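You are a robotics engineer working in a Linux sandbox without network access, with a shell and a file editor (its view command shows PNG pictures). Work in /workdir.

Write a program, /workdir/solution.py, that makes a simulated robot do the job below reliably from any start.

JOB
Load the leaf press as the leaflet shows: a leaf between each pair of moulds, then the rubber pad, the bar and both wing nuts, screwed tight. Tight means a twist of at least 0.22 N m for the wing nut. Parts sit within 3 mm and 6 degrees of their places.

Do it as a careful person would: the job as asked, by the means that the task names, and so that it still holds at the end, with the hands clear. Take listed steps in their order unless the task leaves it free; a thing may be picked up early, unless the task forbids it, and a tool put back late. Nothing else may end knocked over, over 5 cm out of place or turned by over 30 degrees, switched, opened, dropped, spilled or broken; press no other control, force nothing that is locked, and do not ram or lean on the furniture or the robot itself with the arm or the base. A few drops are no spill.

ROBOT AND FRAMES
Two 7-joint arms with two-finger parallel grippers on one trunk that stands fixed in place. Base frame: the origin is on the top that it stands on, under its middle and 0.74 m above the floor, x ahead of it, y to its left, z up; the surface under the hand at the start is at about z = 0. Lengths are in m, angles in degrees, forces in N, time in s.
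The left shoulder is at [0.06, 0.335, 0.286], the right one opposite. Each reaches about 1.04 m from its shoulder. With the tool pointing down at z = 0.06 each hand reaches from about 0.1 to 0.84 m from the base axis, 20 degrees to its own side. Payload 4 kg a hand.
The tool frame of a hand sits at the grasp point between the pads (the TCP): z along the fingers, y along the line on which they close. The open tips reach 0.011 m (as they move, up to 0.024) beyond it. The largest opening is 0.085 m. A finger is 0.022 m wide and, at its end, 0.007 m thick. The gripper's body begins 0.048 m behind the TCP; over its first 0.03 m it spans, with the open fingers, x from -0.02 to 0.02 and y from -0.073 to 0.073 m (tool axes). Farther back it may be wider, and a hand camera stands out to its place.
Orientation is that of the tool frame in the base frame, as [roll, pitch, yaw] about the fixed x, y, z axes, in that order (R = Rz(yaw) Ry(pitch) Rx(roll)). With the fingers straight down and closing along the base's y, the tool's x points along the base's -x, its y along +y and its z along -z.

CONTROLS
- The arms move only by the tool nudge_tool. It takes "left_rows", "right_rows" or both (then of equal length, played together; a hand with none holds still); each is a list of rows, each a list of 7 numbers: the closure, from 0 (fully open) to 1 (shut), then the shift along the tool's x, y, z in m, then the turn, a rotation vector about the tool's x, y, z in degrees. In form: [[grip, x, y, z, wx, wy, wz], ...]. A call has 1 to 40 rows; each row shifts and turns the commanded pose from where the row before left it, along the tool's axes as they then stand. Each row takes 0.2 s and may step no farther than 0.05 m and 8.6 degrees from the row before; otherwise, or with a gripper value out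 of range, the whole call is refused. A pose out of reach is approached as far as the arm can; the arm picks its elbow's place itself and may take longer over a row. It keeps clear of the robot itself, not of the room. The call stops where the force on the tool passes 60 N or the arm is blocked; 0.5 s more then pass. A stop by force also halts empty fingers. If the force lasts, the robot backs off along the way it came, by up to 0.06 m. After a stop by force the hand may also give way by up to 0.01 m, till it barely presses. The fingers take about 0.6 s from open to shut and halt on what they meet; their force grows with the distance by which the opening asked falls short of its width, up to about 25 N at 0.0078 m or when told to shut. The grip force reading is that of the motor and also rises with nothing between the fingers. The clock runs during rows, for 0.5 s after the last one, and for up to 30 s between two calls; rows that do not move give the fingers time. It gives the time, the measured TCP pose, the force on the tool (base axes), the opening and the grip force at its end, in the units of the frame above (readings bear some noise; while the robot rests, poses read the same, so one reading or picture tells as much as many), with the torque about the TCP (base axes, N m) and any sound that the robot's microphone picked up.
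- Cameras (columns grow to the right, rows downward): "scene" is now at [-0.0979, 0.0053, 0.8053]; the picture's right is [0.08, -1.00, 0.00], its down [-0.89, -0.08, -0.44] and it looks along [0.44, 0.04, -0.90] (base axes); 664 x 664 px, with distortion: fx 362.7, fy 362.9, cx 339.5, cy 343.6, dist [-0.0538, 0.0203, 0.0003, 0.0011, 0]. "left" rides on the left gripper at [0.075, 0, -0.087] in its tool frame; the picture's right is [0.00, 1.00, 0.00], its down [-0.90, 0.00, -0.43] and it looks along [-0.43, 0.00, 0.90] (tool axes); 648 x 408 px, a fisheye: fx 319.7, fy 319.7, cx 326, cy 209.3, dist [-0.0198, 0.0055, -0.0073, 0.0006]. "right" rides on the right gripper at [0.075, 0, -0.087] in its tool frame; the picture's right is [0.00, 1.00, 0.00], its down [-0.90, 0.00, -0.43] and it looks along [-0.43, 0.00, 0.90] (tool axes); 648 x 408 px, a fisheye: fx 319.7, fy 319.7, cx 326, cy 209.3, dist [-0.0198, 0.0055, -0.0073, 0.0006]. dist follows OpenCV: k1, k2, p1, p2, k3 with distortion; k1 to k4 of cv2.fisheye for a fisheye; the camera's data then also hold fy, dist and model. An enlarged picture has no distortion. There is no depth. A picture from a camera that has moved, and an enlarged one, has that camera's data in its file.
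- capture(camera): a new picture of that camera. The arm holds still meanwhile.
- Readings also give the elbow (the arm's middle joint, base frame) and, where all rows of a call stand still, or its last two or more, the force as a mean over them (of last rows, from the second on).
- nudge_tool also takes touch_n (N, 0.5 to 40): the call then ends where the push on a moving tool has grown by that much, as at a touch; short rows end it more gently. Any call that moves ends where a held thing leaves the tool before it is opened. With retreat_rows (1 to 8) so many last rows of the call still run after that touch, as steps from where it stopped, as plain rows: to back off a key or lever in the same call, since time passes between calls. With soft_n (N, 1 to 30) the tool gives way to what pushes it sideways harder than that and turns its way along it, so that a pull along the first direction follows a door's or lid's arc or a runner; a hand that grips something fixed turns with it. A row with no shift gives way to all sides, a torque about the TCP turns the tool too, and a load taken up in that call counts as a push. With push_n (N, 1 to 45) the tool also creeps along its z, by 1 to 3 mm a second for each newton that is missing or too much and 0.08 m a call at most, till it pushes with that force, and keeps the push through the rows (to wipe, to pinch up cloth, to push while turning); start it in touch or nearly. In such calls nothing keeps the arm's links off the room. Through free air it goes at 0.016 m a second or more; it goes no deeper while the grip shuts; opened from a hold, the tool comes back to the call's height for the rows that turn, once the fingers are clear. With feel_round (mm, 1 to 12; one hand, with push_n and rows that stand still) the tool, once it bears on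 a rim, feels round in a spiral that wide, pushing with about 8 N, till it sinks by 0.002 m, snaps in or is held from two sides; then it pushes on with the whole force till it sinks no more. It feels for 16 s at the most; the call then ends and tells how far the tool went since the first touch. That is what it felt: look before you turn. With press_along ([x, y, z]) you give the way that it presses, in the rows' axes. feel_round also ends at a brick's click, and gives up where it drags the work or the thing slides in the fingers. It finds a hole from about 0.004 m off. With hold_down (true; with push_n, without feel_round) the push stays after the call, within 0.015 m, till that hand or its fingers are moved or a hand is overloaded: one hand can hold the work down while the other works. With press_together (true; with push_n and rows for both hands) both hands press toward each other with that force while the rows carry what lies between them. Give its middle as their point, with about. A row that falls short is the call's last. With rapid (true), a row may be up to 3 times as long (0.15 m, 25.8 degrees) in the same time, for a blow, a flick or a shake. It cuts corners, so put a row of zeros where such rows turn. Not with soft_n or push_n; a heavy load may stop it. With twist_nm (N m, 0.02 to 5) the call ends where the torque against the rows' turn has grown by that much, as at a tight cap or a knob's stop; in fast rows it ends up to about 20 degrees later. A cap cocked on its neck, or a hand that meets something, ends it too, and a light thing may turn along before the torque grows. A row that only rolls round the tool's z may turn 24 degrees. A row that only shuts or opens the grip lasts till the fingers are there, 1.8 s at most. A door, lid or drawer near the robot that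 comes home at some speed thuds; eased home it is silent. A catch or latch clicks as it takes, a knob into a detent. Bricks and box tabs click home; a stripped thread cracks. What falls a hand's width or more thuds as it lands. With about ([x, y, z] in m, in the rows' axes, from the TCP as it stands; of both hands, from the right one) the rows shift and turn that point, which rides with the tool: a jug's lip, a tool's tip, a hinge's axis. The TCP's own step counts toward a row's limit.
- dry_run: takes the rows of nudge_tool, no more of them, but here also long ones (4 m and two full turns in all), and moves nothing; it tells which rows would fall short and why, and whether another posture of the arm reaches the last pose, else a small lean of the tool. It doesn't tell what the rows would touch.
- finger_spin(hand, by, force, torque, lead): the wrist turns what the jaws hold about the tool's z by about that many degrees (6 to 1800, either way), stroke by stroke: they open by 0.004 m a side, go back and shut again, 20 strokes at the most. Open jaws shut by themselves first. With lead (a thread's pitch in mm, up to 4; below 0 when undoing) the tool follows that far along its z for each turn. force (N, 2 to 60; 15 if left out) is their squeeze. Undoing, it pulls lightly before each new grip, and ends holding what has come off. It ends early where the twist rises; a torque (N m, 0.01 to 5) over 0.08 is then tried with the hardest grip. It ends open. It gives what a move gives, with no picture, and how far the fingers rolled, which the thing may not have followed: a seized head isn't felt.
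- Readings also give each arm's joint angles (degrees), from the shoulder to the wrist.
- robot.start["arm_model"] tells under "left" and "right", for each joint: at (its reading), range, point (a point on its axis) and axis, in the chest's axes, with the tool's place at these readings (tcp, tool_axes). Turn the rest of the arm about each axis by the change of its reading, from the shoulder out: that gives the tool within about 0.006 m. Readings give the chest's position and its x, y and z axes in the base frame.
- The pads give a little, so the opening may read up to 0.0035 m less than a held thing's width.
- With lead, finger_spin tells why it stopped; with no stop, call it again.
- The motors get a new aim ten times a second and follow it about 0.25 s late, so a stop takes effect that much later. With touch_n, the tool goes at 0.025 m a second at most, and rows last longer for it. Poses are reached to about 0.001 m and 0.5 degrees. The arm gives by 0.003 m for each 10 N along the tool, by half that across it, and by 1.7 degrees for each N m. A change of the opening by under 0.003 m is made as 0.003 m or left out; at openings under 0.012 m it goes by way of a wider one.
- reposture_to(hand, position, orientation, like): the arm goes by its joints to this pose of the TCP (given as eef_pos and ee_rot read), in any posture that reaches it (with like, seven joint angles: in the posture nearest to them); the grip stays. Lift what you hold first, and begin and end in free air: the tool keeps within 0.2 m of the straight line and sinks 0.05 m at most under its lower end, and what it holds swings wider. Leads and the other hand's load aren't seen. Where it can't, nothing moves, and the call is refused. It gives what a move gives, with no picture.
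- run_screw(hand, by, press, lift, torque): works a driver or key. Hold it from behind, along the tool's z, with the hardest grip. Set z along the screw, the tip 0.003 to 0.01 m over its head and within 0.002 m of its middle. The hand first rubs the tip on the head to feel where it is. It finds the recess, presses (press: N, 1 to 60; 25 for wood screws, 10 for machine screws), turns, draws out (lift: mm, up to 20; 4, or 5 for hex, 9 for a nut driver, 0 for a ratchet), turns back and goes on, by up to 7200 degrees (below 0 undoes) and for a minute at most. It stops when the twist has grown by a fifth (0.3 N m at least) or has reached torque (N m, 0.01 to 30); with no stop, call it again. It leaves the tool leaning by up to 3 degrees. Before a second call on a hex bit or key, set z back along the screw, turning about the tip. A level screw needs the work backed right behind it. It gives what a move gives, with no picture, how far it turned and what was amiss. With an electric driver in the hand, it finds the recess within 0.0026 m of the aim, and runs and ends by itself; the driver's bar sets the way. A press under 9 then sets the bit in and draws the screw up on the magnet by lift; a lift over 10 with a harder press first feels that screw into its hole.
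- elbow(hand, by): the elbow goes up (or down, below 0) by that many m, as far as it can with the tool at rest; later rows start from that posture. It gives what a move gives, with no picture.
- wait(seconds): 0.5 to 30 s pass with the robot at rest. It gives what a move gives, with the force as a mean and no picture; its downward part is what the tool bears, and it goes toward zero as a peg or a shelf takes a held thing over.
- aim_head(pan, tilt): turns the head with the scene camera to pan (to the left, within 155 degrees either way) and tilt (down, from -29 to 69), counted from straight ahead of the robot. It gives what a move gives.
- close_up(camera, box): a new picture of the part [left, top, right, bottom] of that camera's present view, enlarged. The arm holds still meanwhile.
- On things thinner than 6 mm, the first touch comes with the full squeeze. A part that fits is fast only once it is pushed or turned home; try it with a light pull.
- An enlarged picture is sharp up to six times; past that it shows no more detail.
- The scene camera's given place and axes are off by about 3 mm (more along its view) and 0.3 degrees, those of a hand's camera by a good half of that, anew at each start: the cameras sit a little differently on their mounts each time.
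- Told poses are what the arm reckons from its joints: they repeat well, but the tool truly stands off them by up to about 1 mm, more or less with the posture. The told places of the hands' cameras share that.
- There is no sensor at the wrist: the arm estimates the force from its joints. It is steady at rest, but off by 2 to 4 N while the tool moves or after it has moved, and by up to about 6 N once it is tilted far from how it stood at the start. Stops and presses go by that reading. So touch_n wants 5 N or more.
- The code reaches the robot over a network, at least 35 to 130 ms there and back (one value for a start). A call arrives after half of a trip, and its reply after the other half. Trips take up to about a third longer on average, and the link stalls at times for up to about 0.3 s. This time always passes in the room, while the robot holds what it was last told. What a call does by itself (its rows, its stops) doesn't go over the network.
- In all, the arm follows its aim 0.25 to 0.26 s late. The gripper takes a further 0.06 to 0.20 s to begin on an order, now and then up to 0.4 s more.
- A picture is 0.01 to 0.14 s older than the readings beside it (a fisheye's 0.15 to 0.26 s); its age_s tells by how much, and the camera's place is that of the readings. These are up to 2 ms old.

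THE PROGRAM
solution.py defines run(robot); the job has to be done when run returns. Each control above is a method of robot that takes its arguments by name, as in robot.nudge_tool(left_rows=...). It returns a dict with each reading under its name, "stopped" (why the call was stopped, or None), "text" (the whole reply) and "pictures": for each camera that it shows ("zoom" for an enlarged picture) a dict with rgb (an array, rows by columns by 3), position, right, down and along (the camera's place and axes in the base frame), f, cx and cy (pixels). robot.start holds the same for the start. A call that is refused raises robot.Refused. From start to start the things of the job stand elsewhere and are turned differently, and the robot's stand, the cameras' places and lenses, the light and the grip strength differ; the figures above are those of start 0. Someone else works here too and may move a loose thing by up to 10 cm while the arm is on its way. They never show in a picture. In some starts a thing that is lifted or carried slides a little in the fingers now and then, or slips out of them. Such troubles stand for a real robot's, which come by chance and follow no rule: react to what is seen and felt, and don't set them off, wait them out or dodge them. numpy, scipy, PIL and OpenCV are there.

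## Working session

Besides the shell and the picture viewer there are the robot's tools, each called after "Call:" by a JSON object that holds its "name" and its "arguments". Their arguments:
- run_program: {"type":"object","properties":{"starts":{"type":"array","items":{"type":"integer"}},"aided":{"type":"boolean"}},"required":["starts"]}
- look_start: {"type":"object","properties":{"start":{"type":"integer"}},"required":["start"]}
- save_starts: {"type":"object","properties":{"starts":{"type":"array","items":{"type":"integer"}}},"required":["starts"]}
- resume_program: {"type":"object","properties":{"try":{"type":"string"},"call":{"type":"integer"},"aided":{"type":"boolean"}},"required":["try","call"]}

Start 0 reads:
time_s: 0.0
left_eef_pos: [0.4568, 0.4883, 0.3431]
left_ee_rot: [-180.0, 0.0, 180.0]
left_ft_force: [0.0, 0.0, 0.0]
left_torque: [0.0, 0.0, 0.0]
left_opening: 0.0853
left_grip_force: 0.0
left_joint angles: [0.9, 16.8, 31.8, 81.9, -8.8, 83.8, -149.2]
left_elbow: [0.1851, 0.334, 0.6879]
right_eef_pos: [0.376, -0.0129, 0.3295]
right_ee_rot: [-180.0, 0.0, -180.0]
right_ft_force: [0.0, 0.0, 0.0]
right_torque: [0.0, 0.0, 0.0]
right_opening: 0.0853
right_grip_force: 0.0
right_joint angles: [45.5, 18.9, 0.9, 79.3, -0.3, 81.8, 135.3]
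right_elbow: [0.159, -0.236, 0.684]
chest position: [0.0001, 0.0001, 0.2857]
chest axes: [[1.0, 0.0, 0.0], [0.0, 1.0, 0.0], [0.0, 0.0, 1.0]]
head pan, tilt: [4.8, 63.7]
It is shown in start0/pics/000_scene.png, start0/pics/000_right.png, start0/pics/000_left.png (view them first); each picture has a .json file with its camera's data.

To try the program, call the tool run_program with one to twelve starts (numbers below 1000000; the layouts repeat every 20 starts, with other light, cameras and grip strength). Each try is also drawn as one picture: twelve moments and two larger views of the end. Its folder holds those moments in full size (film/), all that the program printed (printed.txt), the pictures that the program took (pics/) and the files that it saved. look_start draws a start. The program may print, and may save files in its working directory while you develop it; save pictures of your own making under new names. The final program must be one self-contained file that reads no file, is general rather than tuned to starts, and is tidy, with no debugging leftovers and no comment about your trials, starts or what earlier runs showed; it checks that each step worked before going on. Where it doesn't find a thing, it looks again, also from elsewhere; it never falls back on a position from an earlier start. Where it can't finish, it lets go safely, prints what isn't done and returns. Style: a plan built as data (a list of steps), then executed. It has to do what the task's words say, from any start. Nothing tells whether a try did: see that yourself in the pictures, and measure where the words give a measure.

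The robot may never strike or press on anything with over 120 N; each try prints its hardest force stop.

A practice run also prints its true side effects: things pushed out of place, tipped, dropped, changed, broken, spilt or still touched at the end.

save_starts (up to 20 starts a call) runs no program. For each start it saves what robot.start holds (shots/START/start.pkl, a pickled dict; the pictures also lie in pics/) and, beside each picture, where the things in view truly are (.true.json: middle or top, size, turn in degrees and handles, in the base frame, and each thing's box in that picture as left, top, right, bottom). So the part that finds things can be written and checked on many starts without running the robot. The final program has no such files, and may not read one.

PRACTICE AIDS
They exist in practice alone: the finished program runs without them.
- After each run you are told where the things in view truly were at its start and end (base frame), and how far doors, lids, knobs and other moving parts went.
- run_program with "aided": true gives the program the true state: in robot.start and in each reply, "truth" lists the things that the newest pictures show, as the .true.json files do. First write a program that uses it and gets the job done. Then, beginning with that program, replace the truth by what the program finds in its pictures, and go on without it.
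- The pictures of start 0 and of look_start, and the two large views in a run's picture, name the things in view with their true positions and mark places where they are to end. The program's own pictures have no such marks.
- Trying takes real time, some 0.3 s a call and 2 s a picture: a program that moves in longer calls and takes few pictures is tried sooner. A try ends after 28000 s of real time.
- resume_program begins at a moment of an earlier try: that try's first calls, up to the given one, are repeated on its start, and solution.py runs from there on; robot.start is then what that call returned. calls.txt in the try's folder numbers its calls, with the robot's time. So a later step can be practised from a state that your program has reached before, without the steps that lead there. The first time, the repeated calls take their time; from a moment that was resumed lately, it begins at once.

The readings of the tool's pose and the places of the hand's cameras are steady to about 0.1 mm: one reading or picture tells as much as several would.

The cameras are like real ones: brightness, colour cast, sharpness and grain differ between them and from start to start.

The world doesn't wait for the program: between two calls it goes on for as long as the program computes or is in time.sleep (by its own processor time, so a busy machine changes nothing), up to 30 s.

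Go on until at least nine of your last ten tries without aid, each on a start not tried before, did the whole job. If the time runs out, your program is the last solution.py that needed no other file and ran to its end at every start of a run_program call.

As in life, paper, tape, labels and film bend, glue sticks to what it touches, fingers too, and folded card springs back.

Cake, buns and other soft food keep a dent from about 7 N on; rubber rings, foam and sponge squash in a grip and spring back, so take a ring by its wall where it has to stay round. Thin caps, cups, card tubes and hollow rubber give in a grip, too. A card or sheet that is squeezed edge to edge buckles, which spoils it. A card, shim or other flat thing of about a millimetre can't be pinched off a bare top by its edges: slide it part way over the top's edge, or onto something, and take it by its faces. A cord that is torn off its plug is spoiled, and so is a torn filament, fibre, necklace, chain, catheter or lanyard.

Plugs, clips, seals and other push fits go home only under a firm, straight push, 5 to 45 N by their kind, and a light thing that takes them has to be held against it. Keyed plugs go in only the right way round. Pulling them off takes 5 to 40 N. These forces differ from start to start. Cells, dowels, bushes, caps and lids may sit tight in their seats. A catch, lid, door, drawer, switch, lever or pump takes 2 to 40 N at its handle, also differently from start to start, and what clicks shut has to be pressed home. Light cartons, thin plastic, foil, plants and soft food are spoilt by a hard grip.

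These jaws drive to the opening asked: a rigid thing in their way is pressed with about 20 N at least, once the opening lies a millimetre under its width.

```bash
cd /workdir; ls -laR . | head -50; cat start0/pics/*.json; nproc; free -g; python3 -c "import cv2, scipy, numpy; print(cv2.__version__, scipy.__version__, numpy.__version__)"
```

```text
.:
total 16
drwxr-xr-x  4 agent agent 4096 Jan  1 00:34 .
drwxr-xr-x 22 root  root  4096 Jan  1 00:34 ..
drwxr-xr-x  2 agent agent 4096 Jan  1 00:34 pics
drwxr-xr-x  3 agent agent 4096 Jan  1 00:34 start0

./pics:
total 8
drwxr-xr-x 2 agent agent 4096 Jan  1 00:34 .
drwxr-xr-x 4 agent agent 4096 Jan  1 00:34 ..

./start0:
total 12
drwxr-xr-x 3 agent agent 4096 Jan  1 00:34 .
drwxr-xr-x 4 agent agent 4096 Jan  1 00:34 ..
drwxr-xr-x 2 agent agent 4096 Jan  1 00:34 pics

./start0/pics:
total 1268
drwxr-xr-x 2 agent agent   4096 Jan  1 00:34 .
drwxr-xr-x 3 agent agent   4096 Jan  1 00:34 ..
-rw-r--r-- 1 agent agent    271 Jan  1  1970 000_left.json
-rw-r--r-- 1 agent agent 308721 Jan  1  1970 000_left.png
-rw-r--r-- 1 agent agent    274 Jan  1  1970 000_right.json
-rw-r--r-- 1 agent agent 393752 Jan  1  1970 000_right.png
-rw-r--r-- 1 agent agent    276 Jan  1  1970 000_scene.json
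-rw-r--r-- 1 agent agent 567352 Jan  1  1970 000_scene.png
{"position": [0.381, 0.4882, 0.4305], "right": [-0.0002, 1.0, -0.0014], "down": [0.903, 0.0007, 0.4297], "along": [0.4297, -0.0012, -0.903], "f": 319.7, "cx": 326.0, "cy": 209.3, "fy": 319.7, "dist": [-0.0198, 0.0055, -0.0073, 0.0006], "model": "fisheye", "age_s": 0.216}{"position": [0.3007, -0.0121, 0.4155], "right": [-0.0005, 1.0, -0.001], "down": [0.9027, 0.0008, 0.4301], "along": [0.4301, -0.0006, -0.9027], "f": 319.7, "cx": 326.0, "cy": 209.3, "fy": 319.7, "dist": [-0.0198, 0.0055, -0.0073, 0.0006], "model": "fisheye", "age_s": 0.217}{"position": [-0.0979, 0.0053, 0.8053], "right": [0.0839, -0.9965, 0.0], "down": [-0.893, -0.0752, -0.4436], "along": [0.4421, 0.0372, -0.8962], "f": 362.7, "cx": 339.5, "cy": 343.6, "fy": 362.9, "dist": [-0.0538, 0.0203, 0.0003, 0.0011, 0], "model": "radial", "age_s": 0.017}2
               total        used        free      shared  buff/cache   available
Mem:               3           0           3           0           0           3
Swap:              0           0           0
4.12.0 1.16.1 2.3.5
```

View /workdir/start0/pics/000_scene.png

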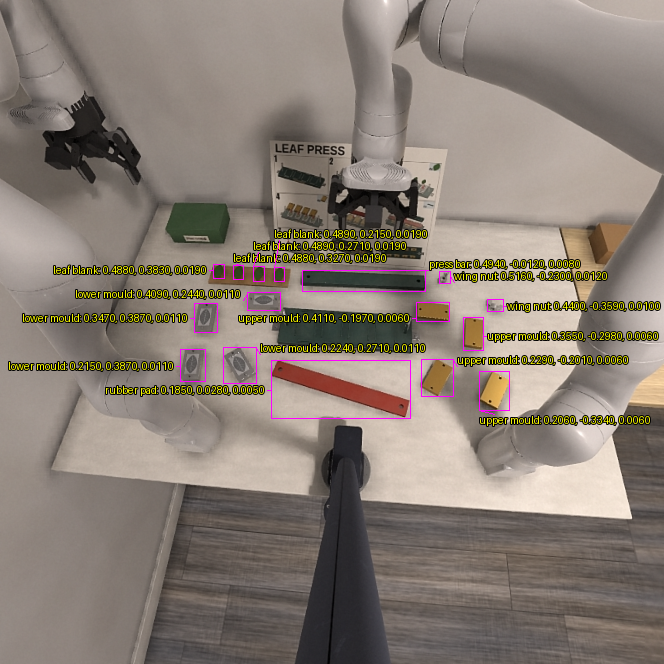

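View /workdir/start0/pics/000_right.png

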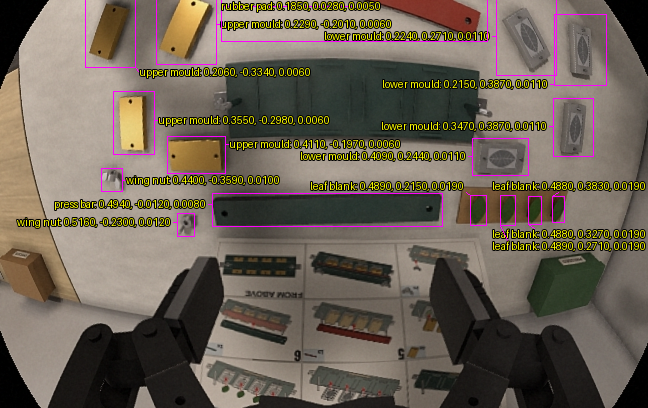

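View /workdir/start0/pics/000_left.png

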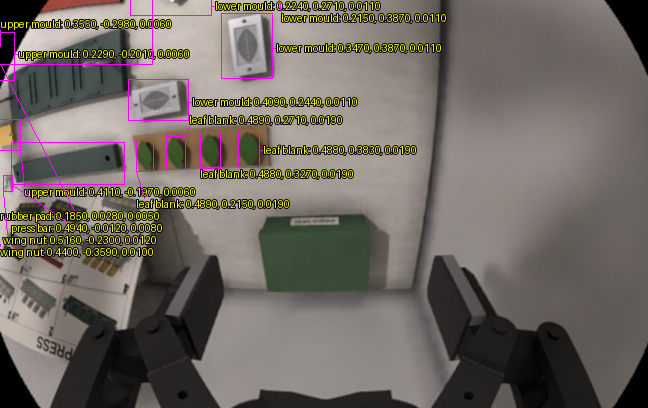

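Call:
{"name": "save_starts", "arguments": {"starts": [0,1,2,3,4,5,6,7,8,9,10,11,12,13,14,15,16,17,18,19]}}

```text
shots/0: start.pkl, pics/000_scene.true.json, pics/000_right.true.json, pics/000_left.true.json
shots/1: start.pkl, pics/000_scene.true.json, pics/000_right.true.json, pics/000_left.true.json
shots/2: start.pkl, pics/000_scene.true.json, pics/000_right.true.json, pics/000_left.true.json
shots/3: start.pkl, pics/000_scene.true.json, pics/000_right.true.json, pics/000_left.true.json
shots/4: start.pkl, pics/000_scene.true.json, pics/000_right.true.json, pics/000_left.true.json
shots/5: start.pkl, pics/000_scene.true.json, pics/000_right.true.json, pics/000_left.true.json
shots/6: start.pkl, pics/000_scene.true.json, pics/000_right.true.json, pics/000_left.true.json
shots/7: start.pkl, pics/000_scene.true.json, pics/000_right.true.json, pics/000_left.true.json
shots/8: start.pkl, pics/000_scene.true.json, pics/000_right.true.json, pics/000_left.true.json
shots/9: start.pkl, pics/000_scene.true.json, pics/000_right.true.json, pics/000_left.true.json
shots/10: start.pkl, pics/000_scene.true.json, pics/000_right.true.json, pics/000_left.true.json
shots/11: start.pkl, pics/000_scene.true.json, pics/000_right.true.json, pics/000_left.true.json
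shots/12: start.pkl, pics/000_scene.true.json, pics/000_right.true.json, pics/000_left.true.json
shots/13: start.pkl, pics/000_scene.true.json, pics/000_right.true.json, pics/000_left.true.json
shots/14: start.pkl, pics/000_scene.true.json, pics/000_right.true.json, pics/000_left.true.json
shots/15: start.pkl, pics/000_scene.true.json, pics/000_right.true.json, pics/000_left.true.json
shots/16: start.pkl, pics/000_scene.true.json, pics/000_right.true.json, pics/000_left.true.json
shots/17: start.pkl, pics/000_scene.true.json, pics/000_right.true.json, pics/000_left.true.json
shots/18: start.pkl, pics/000_scene.true.json, pics/000_right.true.json, pics/000_left.true.json
shots/19: start.pkl, pics/000_scene.true.json, pics/000_right.true.json, pics/000_left.true.json
```

```bash
cd /workdir; cat > solution.py <<'EOF'
import numpy as np
def run(robot):
    print(robot.start.keys())
    for k,v in robot.start.items():
        if k not in ('pictures',): print(k, v)
    r = robot.nudge_tool(right_rows=[[0,0,-0.04,0,0,0,0]]*8)
    print(r['text']); print(r.keys(), r['pictures'].keys())
    r = robot.aim_head(pan=0, tilt=45)
    print(r['text']); print(r.keys(), r['pictures'].keys())
    r = robot.capture(camera='scene')
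    print(r['text']); print(r.keys(), r['pictures'].keys())
    for box in ([260,230,460,430],[260,250,360,350],[350,250,450,350],[260,320,360,420],[350,320,450,420]):
        r = robot.close_up(camera='scene', box=box)
        print(r['text']); print({k:(v if k!='rgb' else v.shape) for k,v in r['pictures']['zoom'].items()})
EOF
```

```text
(no output)
```

Call:
{"name": "run_program", "arguments": {"starts": [0], "aided": true}}

```text
start 0: the program ran to its end; ended at 6 s after 8 calls; force stops 0; side effects: none; picture: runs/002_start0/film.png
truly, at the start (base frame, m): lower mould middle [0.224, 0.271, 0.011], turned -52.0 degrees; leaf blank middle [0.488, 0.383, 0.019], turned -89.0 degrees; upper mould middle [0.229, -0.201, 0.006], turned -118.0 degrees; lower mould middle [0.215, 0.387, 0.011], turned -84.0 degrees; leaf blank middle [0.488, 0.327, 0.019], turned -89.0 degrees; upper mould middle [0.206, -0.334, 0.006], turned -117.0 degrees; lower mould middle [0.409, 0.244, 0.011], turned 3.0 degrees; leaf blank middle [0.489, 0.271, 0.019], turned -89.0 degrees; upper mould middle [0.411, -0.197, 0.006], turned 178.0 degrees; lower mould middle [0.347, 0.387, 0.011], turned -85.0 degrees; leaf blank middle [0.489, 0.215, 0.019], turned -89.0 degrees; upper mould middle [0.355, -0.298, 0.006], turned -96.0 degrees; rubber pad middle [0.185, 0.028, 0.005], turned -104.0 degrees; press bar middle [0.494, -0.012, 0.008], turned -88.0 degrees; wing nut middle [0.516, -0.23, 0.012], turned -37.0 degrees; wing nut middle [0.44, -0.359, 0.01], turned 61.0 degrees
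truly, at the end (base frame, m): lower mould middle [0.224, 0.271, 0.011], turned -52.0 degrees; leaf blank middle [0.488, 0.383, 0.019], turned -89.0 degrees; upper mould middle [0.229, -0.201, 0.006], turned -118.0 degrees; lower mould middle [0.215, 0.387, 0.011], turned -84.0 degrees; leaf blank middle [0.488, 0.327, 0.019], turned -89.0 degrees; upper mould middle [0.206, -0.334, 0.006], turned -117.0 degrees; lower mould middle [0.409, 0.244, 0.011], turned 3.0 degrees; leaf blank middle [0.489, 0.271, 0.019], turned -89.0 degrees; upper mould middle [0.411, -0.197, 0.006], turned 178.0 degrees; lower mould middle [0.347, 0.387, 0.011], turned -85.0 degrees; leaf blank middle [0.489, 0.215, 0.019], turned -89.0 degrees; upper mould middle [0.355, -0.298, 0.006], turned -96.0 degrees; rubber pad middle [0.185, 0.028, 0.005], turned -104.0 degrees; press bar middle [0.494, -0.012, 0.008], turned -88.0 degrees; wing nut middle [0.516, -0.23, 0.012], turned -37.0 degrees; wing nut middle [0.44, -0.359, 0.01], turned 61.0 degrees
0.334, 0.6879]
right_eef_pos: [0.3754, -0.3327, 0.3295]
right_ee_rot: [180.0, 0.0, -180.0]
right_ft_force: [0.4, -0.5, -0.4]
right_torque: [-0.05, 0.13, 0.0]
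right_opening: 0.0853
right_grip_force: 0.1
right_joint angles: [-67.3, 30.3, -100.8, 99.7, 29.7, 87.0, 143.1]
right_elbow: [0.128, -0.526, 0.6519]
chest position: [0.0001, 0.0001, 0.2857]
chest axes: [[1.0, 0.0, 0.0], [0.0, 1.0, 0.0], [0.0, 0.0, 1.0]]
head pan, tilt: [0.1, 45.0]
dict_keys(['stopped', 'text', 'time_s', 'left_eef_pos', 'left_ee_rot', 'left_ft_force', 'left_torque', 'left_opening', 'left_grip_force', 'left_joint angles', 'left_elbow', 'right_eef_pos', 'right_ee_rot', 'right_ft_force', 'right_torque', 'right_opening', 'right_grip_force', 'right_joint angles', 'right_elbow', 'chest position', 'chest axes', 'head pan, tilt', 'truth', 'pictures']) dict_keys([])
taken
dict_keys(['stopped', 'text', 'taken', 'truth', 'pictures']) dict_keys(['scene'])
3.29 times; it has an f, cx and cy of its own
{'position': array([-7.870e-02,  2.000e-04,  8.289e-01]), 'right': array([ 0.0016, -1.    ,  0.    ]), 'down': array([-0.7072, -0.0012, -0.707 ]), 'along': array([ 0.707 ,  0.0012, -0.7072]), 'f': 1193.3, 'cx': 263.8, 'cy': 377.5, 'age_s': 0.02, 'rgb': (664, 664, 3)}
6.60 times; it has an f, cx and cy of its own
{'position': array([-7.870e-02,  2.000e-04,  8.289e-01]), 'right': array([ 0.0016, -1.    ,  0.    ]), 'down': array([-0.7072, -0.0011, -0.707 ]), 'along': array([ 0.707 ,  0.0011, -0.7072]), 'f': 2394.8, 'cx': 528.5, 'cy': 621.6, 'age_s': 0.024, 'rgb': (664, 664, 3)}
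6.59 times; it has an f, cx and cy of its own
{'position': array([-7.870e-02,  2.000e-04,  8.289e-01]), 'right': array([ 0.0016, -1.    ,  0.    ]), 'down': array([-0.7072, -0.0011, -0.7071]), 'along': array([ 0.7071,  0.0011, -0.7072]), 'f': 2388.6, 'cx': -69.1, 'cy': 621.1, 'age_s': 0.04, 'rgb': (664, 664, 3)}
6.61 times; it has an f, cx and cy of its own
{'position': array([-7.870e-02,  2.000e-04,  8.289e-01]), 'right': array([ 0.0016, -1.    ,  0.    ]), 'down': array([-0.7072, -0.0011, -0.7071]), 'along': array([ 0.7071,  0.0011, -0.7072]), 'f': 2396.8, 'cx': 528.4, 'cy': 156.6, 'age_s': 0.044, 'rgb': (664, 664, 3)}
6.60 times; it has an f, cx and cy of its own
{'position': array([-7.870e-02,  2.000e-04,  8.289e-01]), 'right': array([ 0.0016, -1.    ,  0.    ]), 'down': array([-0.7072, -0.0011, -0.7071]), 'along': array([ 0.7071,  0.0011, -0.7072]), 'f': 2392.7, 'cx': -69.2, 'cy': 156.6, 'age_s': 0.037, 'rgb': (664, 664, 3)}
```

```bash
cd /workdir; cat shots/0/pics/000_scene.true.json; echo; ls shots/0/pics; python3 -c "
import cv2, numpy as np
ims=[cv2.imread(f'shots/{i}/pics/000_scene.png') for i in range(20)]
for k in range(5):
    a=ims[4*k:4*k+4]
    cv2.imwrite(f'pics/m{k}.png', np.vstack([np.hstack(a[:2]),np.hstack(a[2:])]))
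"
```

```text
{"time_s": 0.0, "things": [{"name": "lower mould", "centre": [0.224, 0.271, 0.011], "size": [0.044, 0.08, 0.022], "yaw": -52.0, "tilt": 0, "foot_top_z": [0.0, 0.022], "box": [223, 347, 256, 383]}, {"name": "leaf blank", "centre": [0.488, 0.383, 0.019], "size": [0.027, 0.049, 0.001], "yaw": -89.0, "tilt": 0, "foot_top_z": [0.018, 0.019], "box": [213, 264, 224, 278]}, {"name": "upper mould", "centre": [0.229, -0.201, 0.006], "size": [0.044, 0.08, 0.012], "yaw": -118.0, "tilt": 0, "foot_top_z": [0.0, 0.012], "box": [421, 359, 453, 396]}, {"name": "lower mould", "centre": [0.215, 0.387, 0.011], "size": [0.044, 0.08, 0.022], "yaw": -84.0, "tilt": 0, "foot_top_z": [0.0, 0.022], "box": [180, 349, 205, 381]}, {"name": "leaf blank", "centre": [0.488, 0.327, 0.019], "size": [0.027, 0.049, 0.001], "yaw": -89.0, "tilt": 0, "foot_top_z": [0.018, 0.019], "box": [233, 265, 243, 279]}, {"name": "upper mould", "centre": [0.206, -0.334, 0.006], "size": [0.044, 0.08, 0.012], "yaw": -117.0, "tilt": 0, "foot_top_z": [0.0, 0.012], "box": [479, 371, 509, 410]}, {"name": "lower mould", "centre": [0.409, 0.244, 0.011], "size": [0.044, 0.08, 0.022], "yaw": 3.0, "tilt": 0, "foot_top_z": [0.0, 0.022], "box": [247, 292, 280, 310]}, {"name": "leaf blank", "centre": [0.489, 0.271, 0.019], "size": [0.027, 0.049, 0.001], "yaw": -89.0, "tilt": 0, "foot_top_z": [0.018, 0.019], "box": [253, 266, 264, 281]}, {"name": "upper mould", "centre": [0.411, -0.197, 0.006], "size": [0.044, 0.08, 0.012], "yaw": 178.0, "tilt": 0, "foot_top_z": [0.0, 0.012], "box": [416, 302, 449, 321]}, {"name": "lower mould", "centre": [0.347, 0.387, 0.011], "size": [0.044, 0.08, 0.022], "yaw": -85.0, "tilt": 0, "foot_top_z": [0.0, 0.022], "box": [194, 303, 217, 332]}, {"name": "leaf blank", "centre": [0.489, 0.215, 0.019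], "size": [0.027, 0.049, 0.001], "yaw": -89.0, "tilt": 0, "foot_top_z": [0.018, 0.019], "box": [274, 267, 284, 281]}, {"name": "upper mould", "centre": [0.355, -0.298, 0.006], "size": [0.044, 0.08, 0.012], "yaw": -96.0, "tilt": 0, "foot_top_z": [0.0, 0.012], "box": [463, 317, 483, 350]}, {"name": "rubber pad", "centre": [0.185, 0.028, 0.005], "size": [0.326, 0.04, 0.009], "yaw": -104.0, "tilt": 0, "foot_top_z": [0.0, 0.009], "box": [271, 360, 410, 418]}, {"name": "press bar", "centre": [0.494, -0.012, 0.008], "size": [0.33, 0.04, 0.016], "yaw": -88.0, "tilt": 0, "foot_top_z": [0.0, 0.016], "box": [302, 270, 425, 291]}, {"name": "wing nut", "centre": [0.516, -0.23, 0.012], "size": [0.041, 0.019, 0.023], "yaw": -37.0, "tilt": 0, "foot_top_z": [0.0, 0.023], "box": [439, 271, 450, 283]}, {"name": "wing nut", "centre": [0.44, -0.359, 0.01], "size": [0.041, 0.019, 0.023], "yaw": 61.0, "tilt": 90, "foot_top_z": [0.0, 0.019], "box": [487, 299, 503, 311]}]}
000_left.json
000_left.png
000_left.true.json
000_right.json
000_right.png
000_right.true.json
000_scene.json
000_scene.png
000_scene.true.json
```

```bash
cd /workdir; ls -R runs/002_start0; cat runs/002_start0/calls.txt; head -c 6000 runs/002_start0/printed.txt
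```

```text
runs/002_start0:
calls.txt
film
film.png
pics
printed.txt
solution.py

runs/002_start0/film:
00_0s.png
01_0s.png
02_6s.png
03_6s.png
04_6s.png
05_6s.png
06_6s.png
07_6s.png
08_6s.png
09_6s.png
10_6s.png
11_6s.png

runs/002_start0/pics:
000_left.json
000_left.png
000_right.json
000_right.png
000_scene.json
000_scene.png
004_scene.json
004_scene.png
005_zoom.json
005_zoom.png
006_zoom.json
006_zoom.png
007_zoom.json
007_zoom.png
008_zoom.json
008_zoom.png
009_zoom.json
009_zoom.png
1 4.6 s nudge_tool
2 5.9 s aim_head
3 5.9 s capture
4 6.0 s close_up
5 6.1 s close_up
6 6.1 s close_up
7 6.2 s close_up
8 6.2 s close_up
dict_keys(['stopped', 'text', 'time_s', 'left_eef_pos', 'left_ee_rot', 'left_ft_force', 'left_torque', 'left_opening', 'left_grip_force', 'left_joint angles', 'left_elbow', 'right_eef_pos', 'right_ee_rot', 'right_ft_force', 'right_torque', 'right_opening', 'right_grip_force', 'right_joint angles', 'right_elbow', 'chest position', 'chest axes', 'head pan, tilt', 'truth', 'pictures', 'arm_model'])
stopped None
text time_s: 0.0
left_eef_pos: [0.4568, 0.4883, 0.3431]
left_ee_rot: [-180.0, 0.0, 180.0]
left_ft_force: [0.0, 0.0, 0.0]
left_torque: [0.0, 0.0, 0.0]
left_opening: 0.0853
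left_grip_force: 0.0
left_joint angles: [0.9, 16.8, 31.8, 81.9, -8.8, 83.8, -149.2]
left_elbow: [0.1851, 0.334, 0.6879]
right_eef_pos: [0.376, -0.0129, 0.3295]
right_ee_rot: [-180.0, 0.0, -180.0]
right_ft_force: [0.0, 0.0, 0.0]
right_torque: [0.0, 0.0, 0.0]
right_opening: 0.0853
right_grip_force: 0.0
right_joint angles: [45.5, 18.9, 0.9, 79.3, -0.3, 81.8, 135.3]
right_elbow: [0.159, -0.236, 0.684]
chest position: [0.0001, 0.0001, 0.2857]
chest axes: [[1.0, 0.0, 0.0], [0.0, 1.0, 0.0], [0.0, 0.0, 1.0]]
head pan, tilt: [4.8, 63.7]
time_s 0.0
left_eef_pos [0.4568, 0.4883, 0.3431]
left_ee_rot [-180.0, 0.0, 180.0]
left_ft_force [0.0, 0.0, 0.0]
left_torque [0.0, 0.0, 0.0]
left_opening 0.0853
left_grip_force 0.0
left_joint angles [0.9, 16.8, 31.8, 81.9, -8.8, 83.8, -149.2]
left_elbow [0.1851, 0.334, 0.6879]
right_eef_pos [0.376, -0.0129, 0.3295]
right_ee_rot [-180.0, 0.0, -180.0]
right_ft_force [0.0, 0.0, 0.0]
right_torque [0.0, 0.0, 0.0]
right_opening 0.0853
right_grip_force 0.0
right_joint angles [45.5, 18.9, 0.9, 79.3, -0.3, 81.8, 135.3]
right_elbow [0.159, -0.236, 0.684]
chest position [0.0001, 0.0001, 0.2857]
chest axes [[1.0, 0.0, 0.0], [0.0, 1.0, 0.0], [0.0, 0.0, 1.0]]
head pan, tilt [4.8, 63.7]
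truth [{'name': 'lower mould', 'centre': [0.224, 0.271, 0.011], 'size': [0.044, 0.08, 0.022], 'yaw': -52.0, 'tilt': 0, 'foot_top_z': [0.0, 0.022]}, {'name': 'leaf blank', 'centre': [0.488, 0.383, 0.019], 'size': [0.027, 0.049, 0.001], 'yaw': -89.0, 'tilt': 0, 'foot_top_z': [0.018, 0.019]}, {'name': 'upper mould', 'centre': [0.229, -0.201, 0.006], 'size': [0.044, 0.08, 0.012], 'yaw': -118.0, 'tilt': 0, 'foot_top_z': [0.0, 0.012]}, {'name': 'lower mould', 'centre': [0.215, 0.387, 0.011], 'size': [0.044, 0.08, 0.022], 'yaw': -84.0, 'tilt': 0, 'foot_top_z': [0.0, 0.022]}, {'name': 'leaf blank', 'centre': [0.488, 0.327, 0.019], 'size': [0.027, 0.049, 0.001], 'yaw': -89.0, 'tilt': 0, 'foot_top_z': [0.018, 0.019]}, {'name': 'upper mould', 'centre': [0.206, -0.334, 0.006], 'size': [0.044, 0.08, 0.012], 'yaw': -117.0, 'tilt': 0, 'foot_top_z': [0.0, 0.012]}, {'name': 'lower mould', 'centre': [0.409, 0.244, 0.011], 'size': [0.044, 0.08, 0.022], 'yaw': 3.0, 'tilt': 0, 'foot_top_z': [0.0, 0.022]}, {'name': 'leaf blank', 'centre': [0.489, 0.271, 0.019], 'size': [0.027, 0.049, 0.001], 'yaw': -89.0, 'tilt': 0, 'foot_top_z': [0.018, 0.019]}, {'name': 'upper mould', 'centre': [0.411, -0.197, 0.006], 'size': [0.044, 0.08, 0.012], 'yaw': 178.0, 'tilt': 0, 'foot_top_z': [0.0, 0.012]}, {'name': 'lower mould', 'centre': [0.347, 0.387, 0.011], 'size': [0.044, 0.08, 0.022], 'yaw': -85.0, 'tilt': 0, 'foot_top_z': [0.0, 0.022]}, {'name': 'leaf blank', 'centre': [0.489, 0.215, 0.019], 'size': [0.027, 0.049, 0.001], 'yaw': -89.0, 'tilt': 0, 'foot_top_z': [0.018, 0.019]}, {'name': 'upper mould', 'centre': [0.355, -0.298, 0.006], 'size': [0.044, 0.08, 0.012], 'yaw': -96.0, 'tilt': 0, 'foot_top_z': [0.0, 0.012]}, {'name': 'rubber pad', 'centre': [0.185, 0.028, 0.005], 'size': [0.326, 0.04, 0.009], 'yaw':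 -104.0, 'tilt': 0, 'foot_top_z': [0.0, 0.009]}, {'name': 'press bar', 'centre': [0.494, -0.012, 0.008], 'size': [0.33, 0.04, 0.016], 'yaw': -88.0, 'tilt': 0, 'foot_top_z': [0.0, 0.016]}, {'name': 'wing nut', 'centre': [0.516, -0.23, 0.012], 'size': [0.041, 0.019, 0.023], 'yaw': -37.0, 'tilt': 0, 'foot_top_z': [0.0, 0.023]}, {'name': 'wing nut', 'centre': [0.44, -0.359, 0.01], 'size': [0.041, 0.019, 0.023], 'yaw': 61.0, 'tilt': 90, 'foot_top_z': [0.0, 0.019]}]
arm_model {'left': {'at': [0.87, 16.81, 31.76, 81.88, -8.81, 83.8, -149.23], 'range': [[-175.0, 175.0], [-126.0, 126.0], [-175.0, 175.0], [2.0, 145.0], [-175.0, 175.0], [-117.0, 117.0], [-175.0, 175.0]], 'point': [[0.06, 0.33, -0.1283], [0.0601, 0.3354, 0.0], [0.121, 0.3408, 0.2014], [0.185, 0.3344, 0.4018], [0.3662, 0.4349, 0.3783], [0.4568, 0.4886, 0.3668], [0.4568, 0.4884, 0.1994]], 'axis': [[0.0, 0.0, -1.0], [0.0152, 0.9999, 0.0], [0.2891, -0.0044, 0.9573], [-0.4909, 0.8578, 0.1522], [0.8544, 0.5081, -0.1083], [-0.5112, 0.8595, -0.0001], [-0.0002, -0.0002, -1.0]], 'slides': [False, False, False, False, False, False, False], 'tcp': [0.4568, 0.4883, 0.0573], 'tool_axes': [[-1.0, 0.0005, 0.0002], [0.0005, 1.0, -0.0002], [-0.0002, -0.0002, -1.0]]}, 'right': {'at': [45.52, 18.9, 0.86, 79.32, -0.29, 81.78, 135.33], 'range': [[-175.0, 175.0], [-126.0, 126.0], [-175.0, 175.0], [2.0, 145.0], [-175.0, 175.0], [-117.0, 117.0], [-175.0, 175.0]], 'point': [[0.06, -0.33, -0.1283], [0.0638, -0.3338, 0.0], [0.1161, -0.2896, 0.1991], [0.1594, -0.2365, 0.3981], [0.3016, -0.0869, 0.3683], [0.3761, -0.0131, 0.3532], [0.3759, -0.013, 0.1857]], 'axis': [[0.0, 0.0, 1.0], [-0.7135, 0.7007, 0.0], [-0.2269, -0.2311, -0.9461], [-0.7034, 0.7108, -0.0049], [-0.704, -0.6957, 0.1428], [-0.7029, 0.7113, 0.0002], [0.0001, -0.0002, 1.0]], 'slides':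 [False, False, False, False, False, False, False], 'tcp': [0.3759, -0.0129, 0.0437], 'tool_axes': [[-1.0, 0.0002, 0.0001], [0.0002, 1.0, 0.0002], [-0.0001, 0.0002, -1.0]]}}
time_s: 4.6
left_eef_pos: [0.4568, 0.4883, 0.3429]
left_ee_rot: [-180.0, -0.1, 180.0]
left_ft_force: [-0.2, 0.7, 0.0]
left_torque: [-0.09, -0.02, -0.02]
left_opening: 0.0853
left_grip_force: 0.1
left_joint angles: [0.8, 16.8, 31.8, 81.9, -8.8, 83.8, -149.2]
left_elbow: [0.1851, 0.334, 0.6879]
right_eef_pos: [0.3753, -0.3331, 0.3291]
right_ee_rot: [179.7, 0.0, -180.0]
right_ft_force: [0.3, -0.2, -0.7]
right_torque: [-0
```

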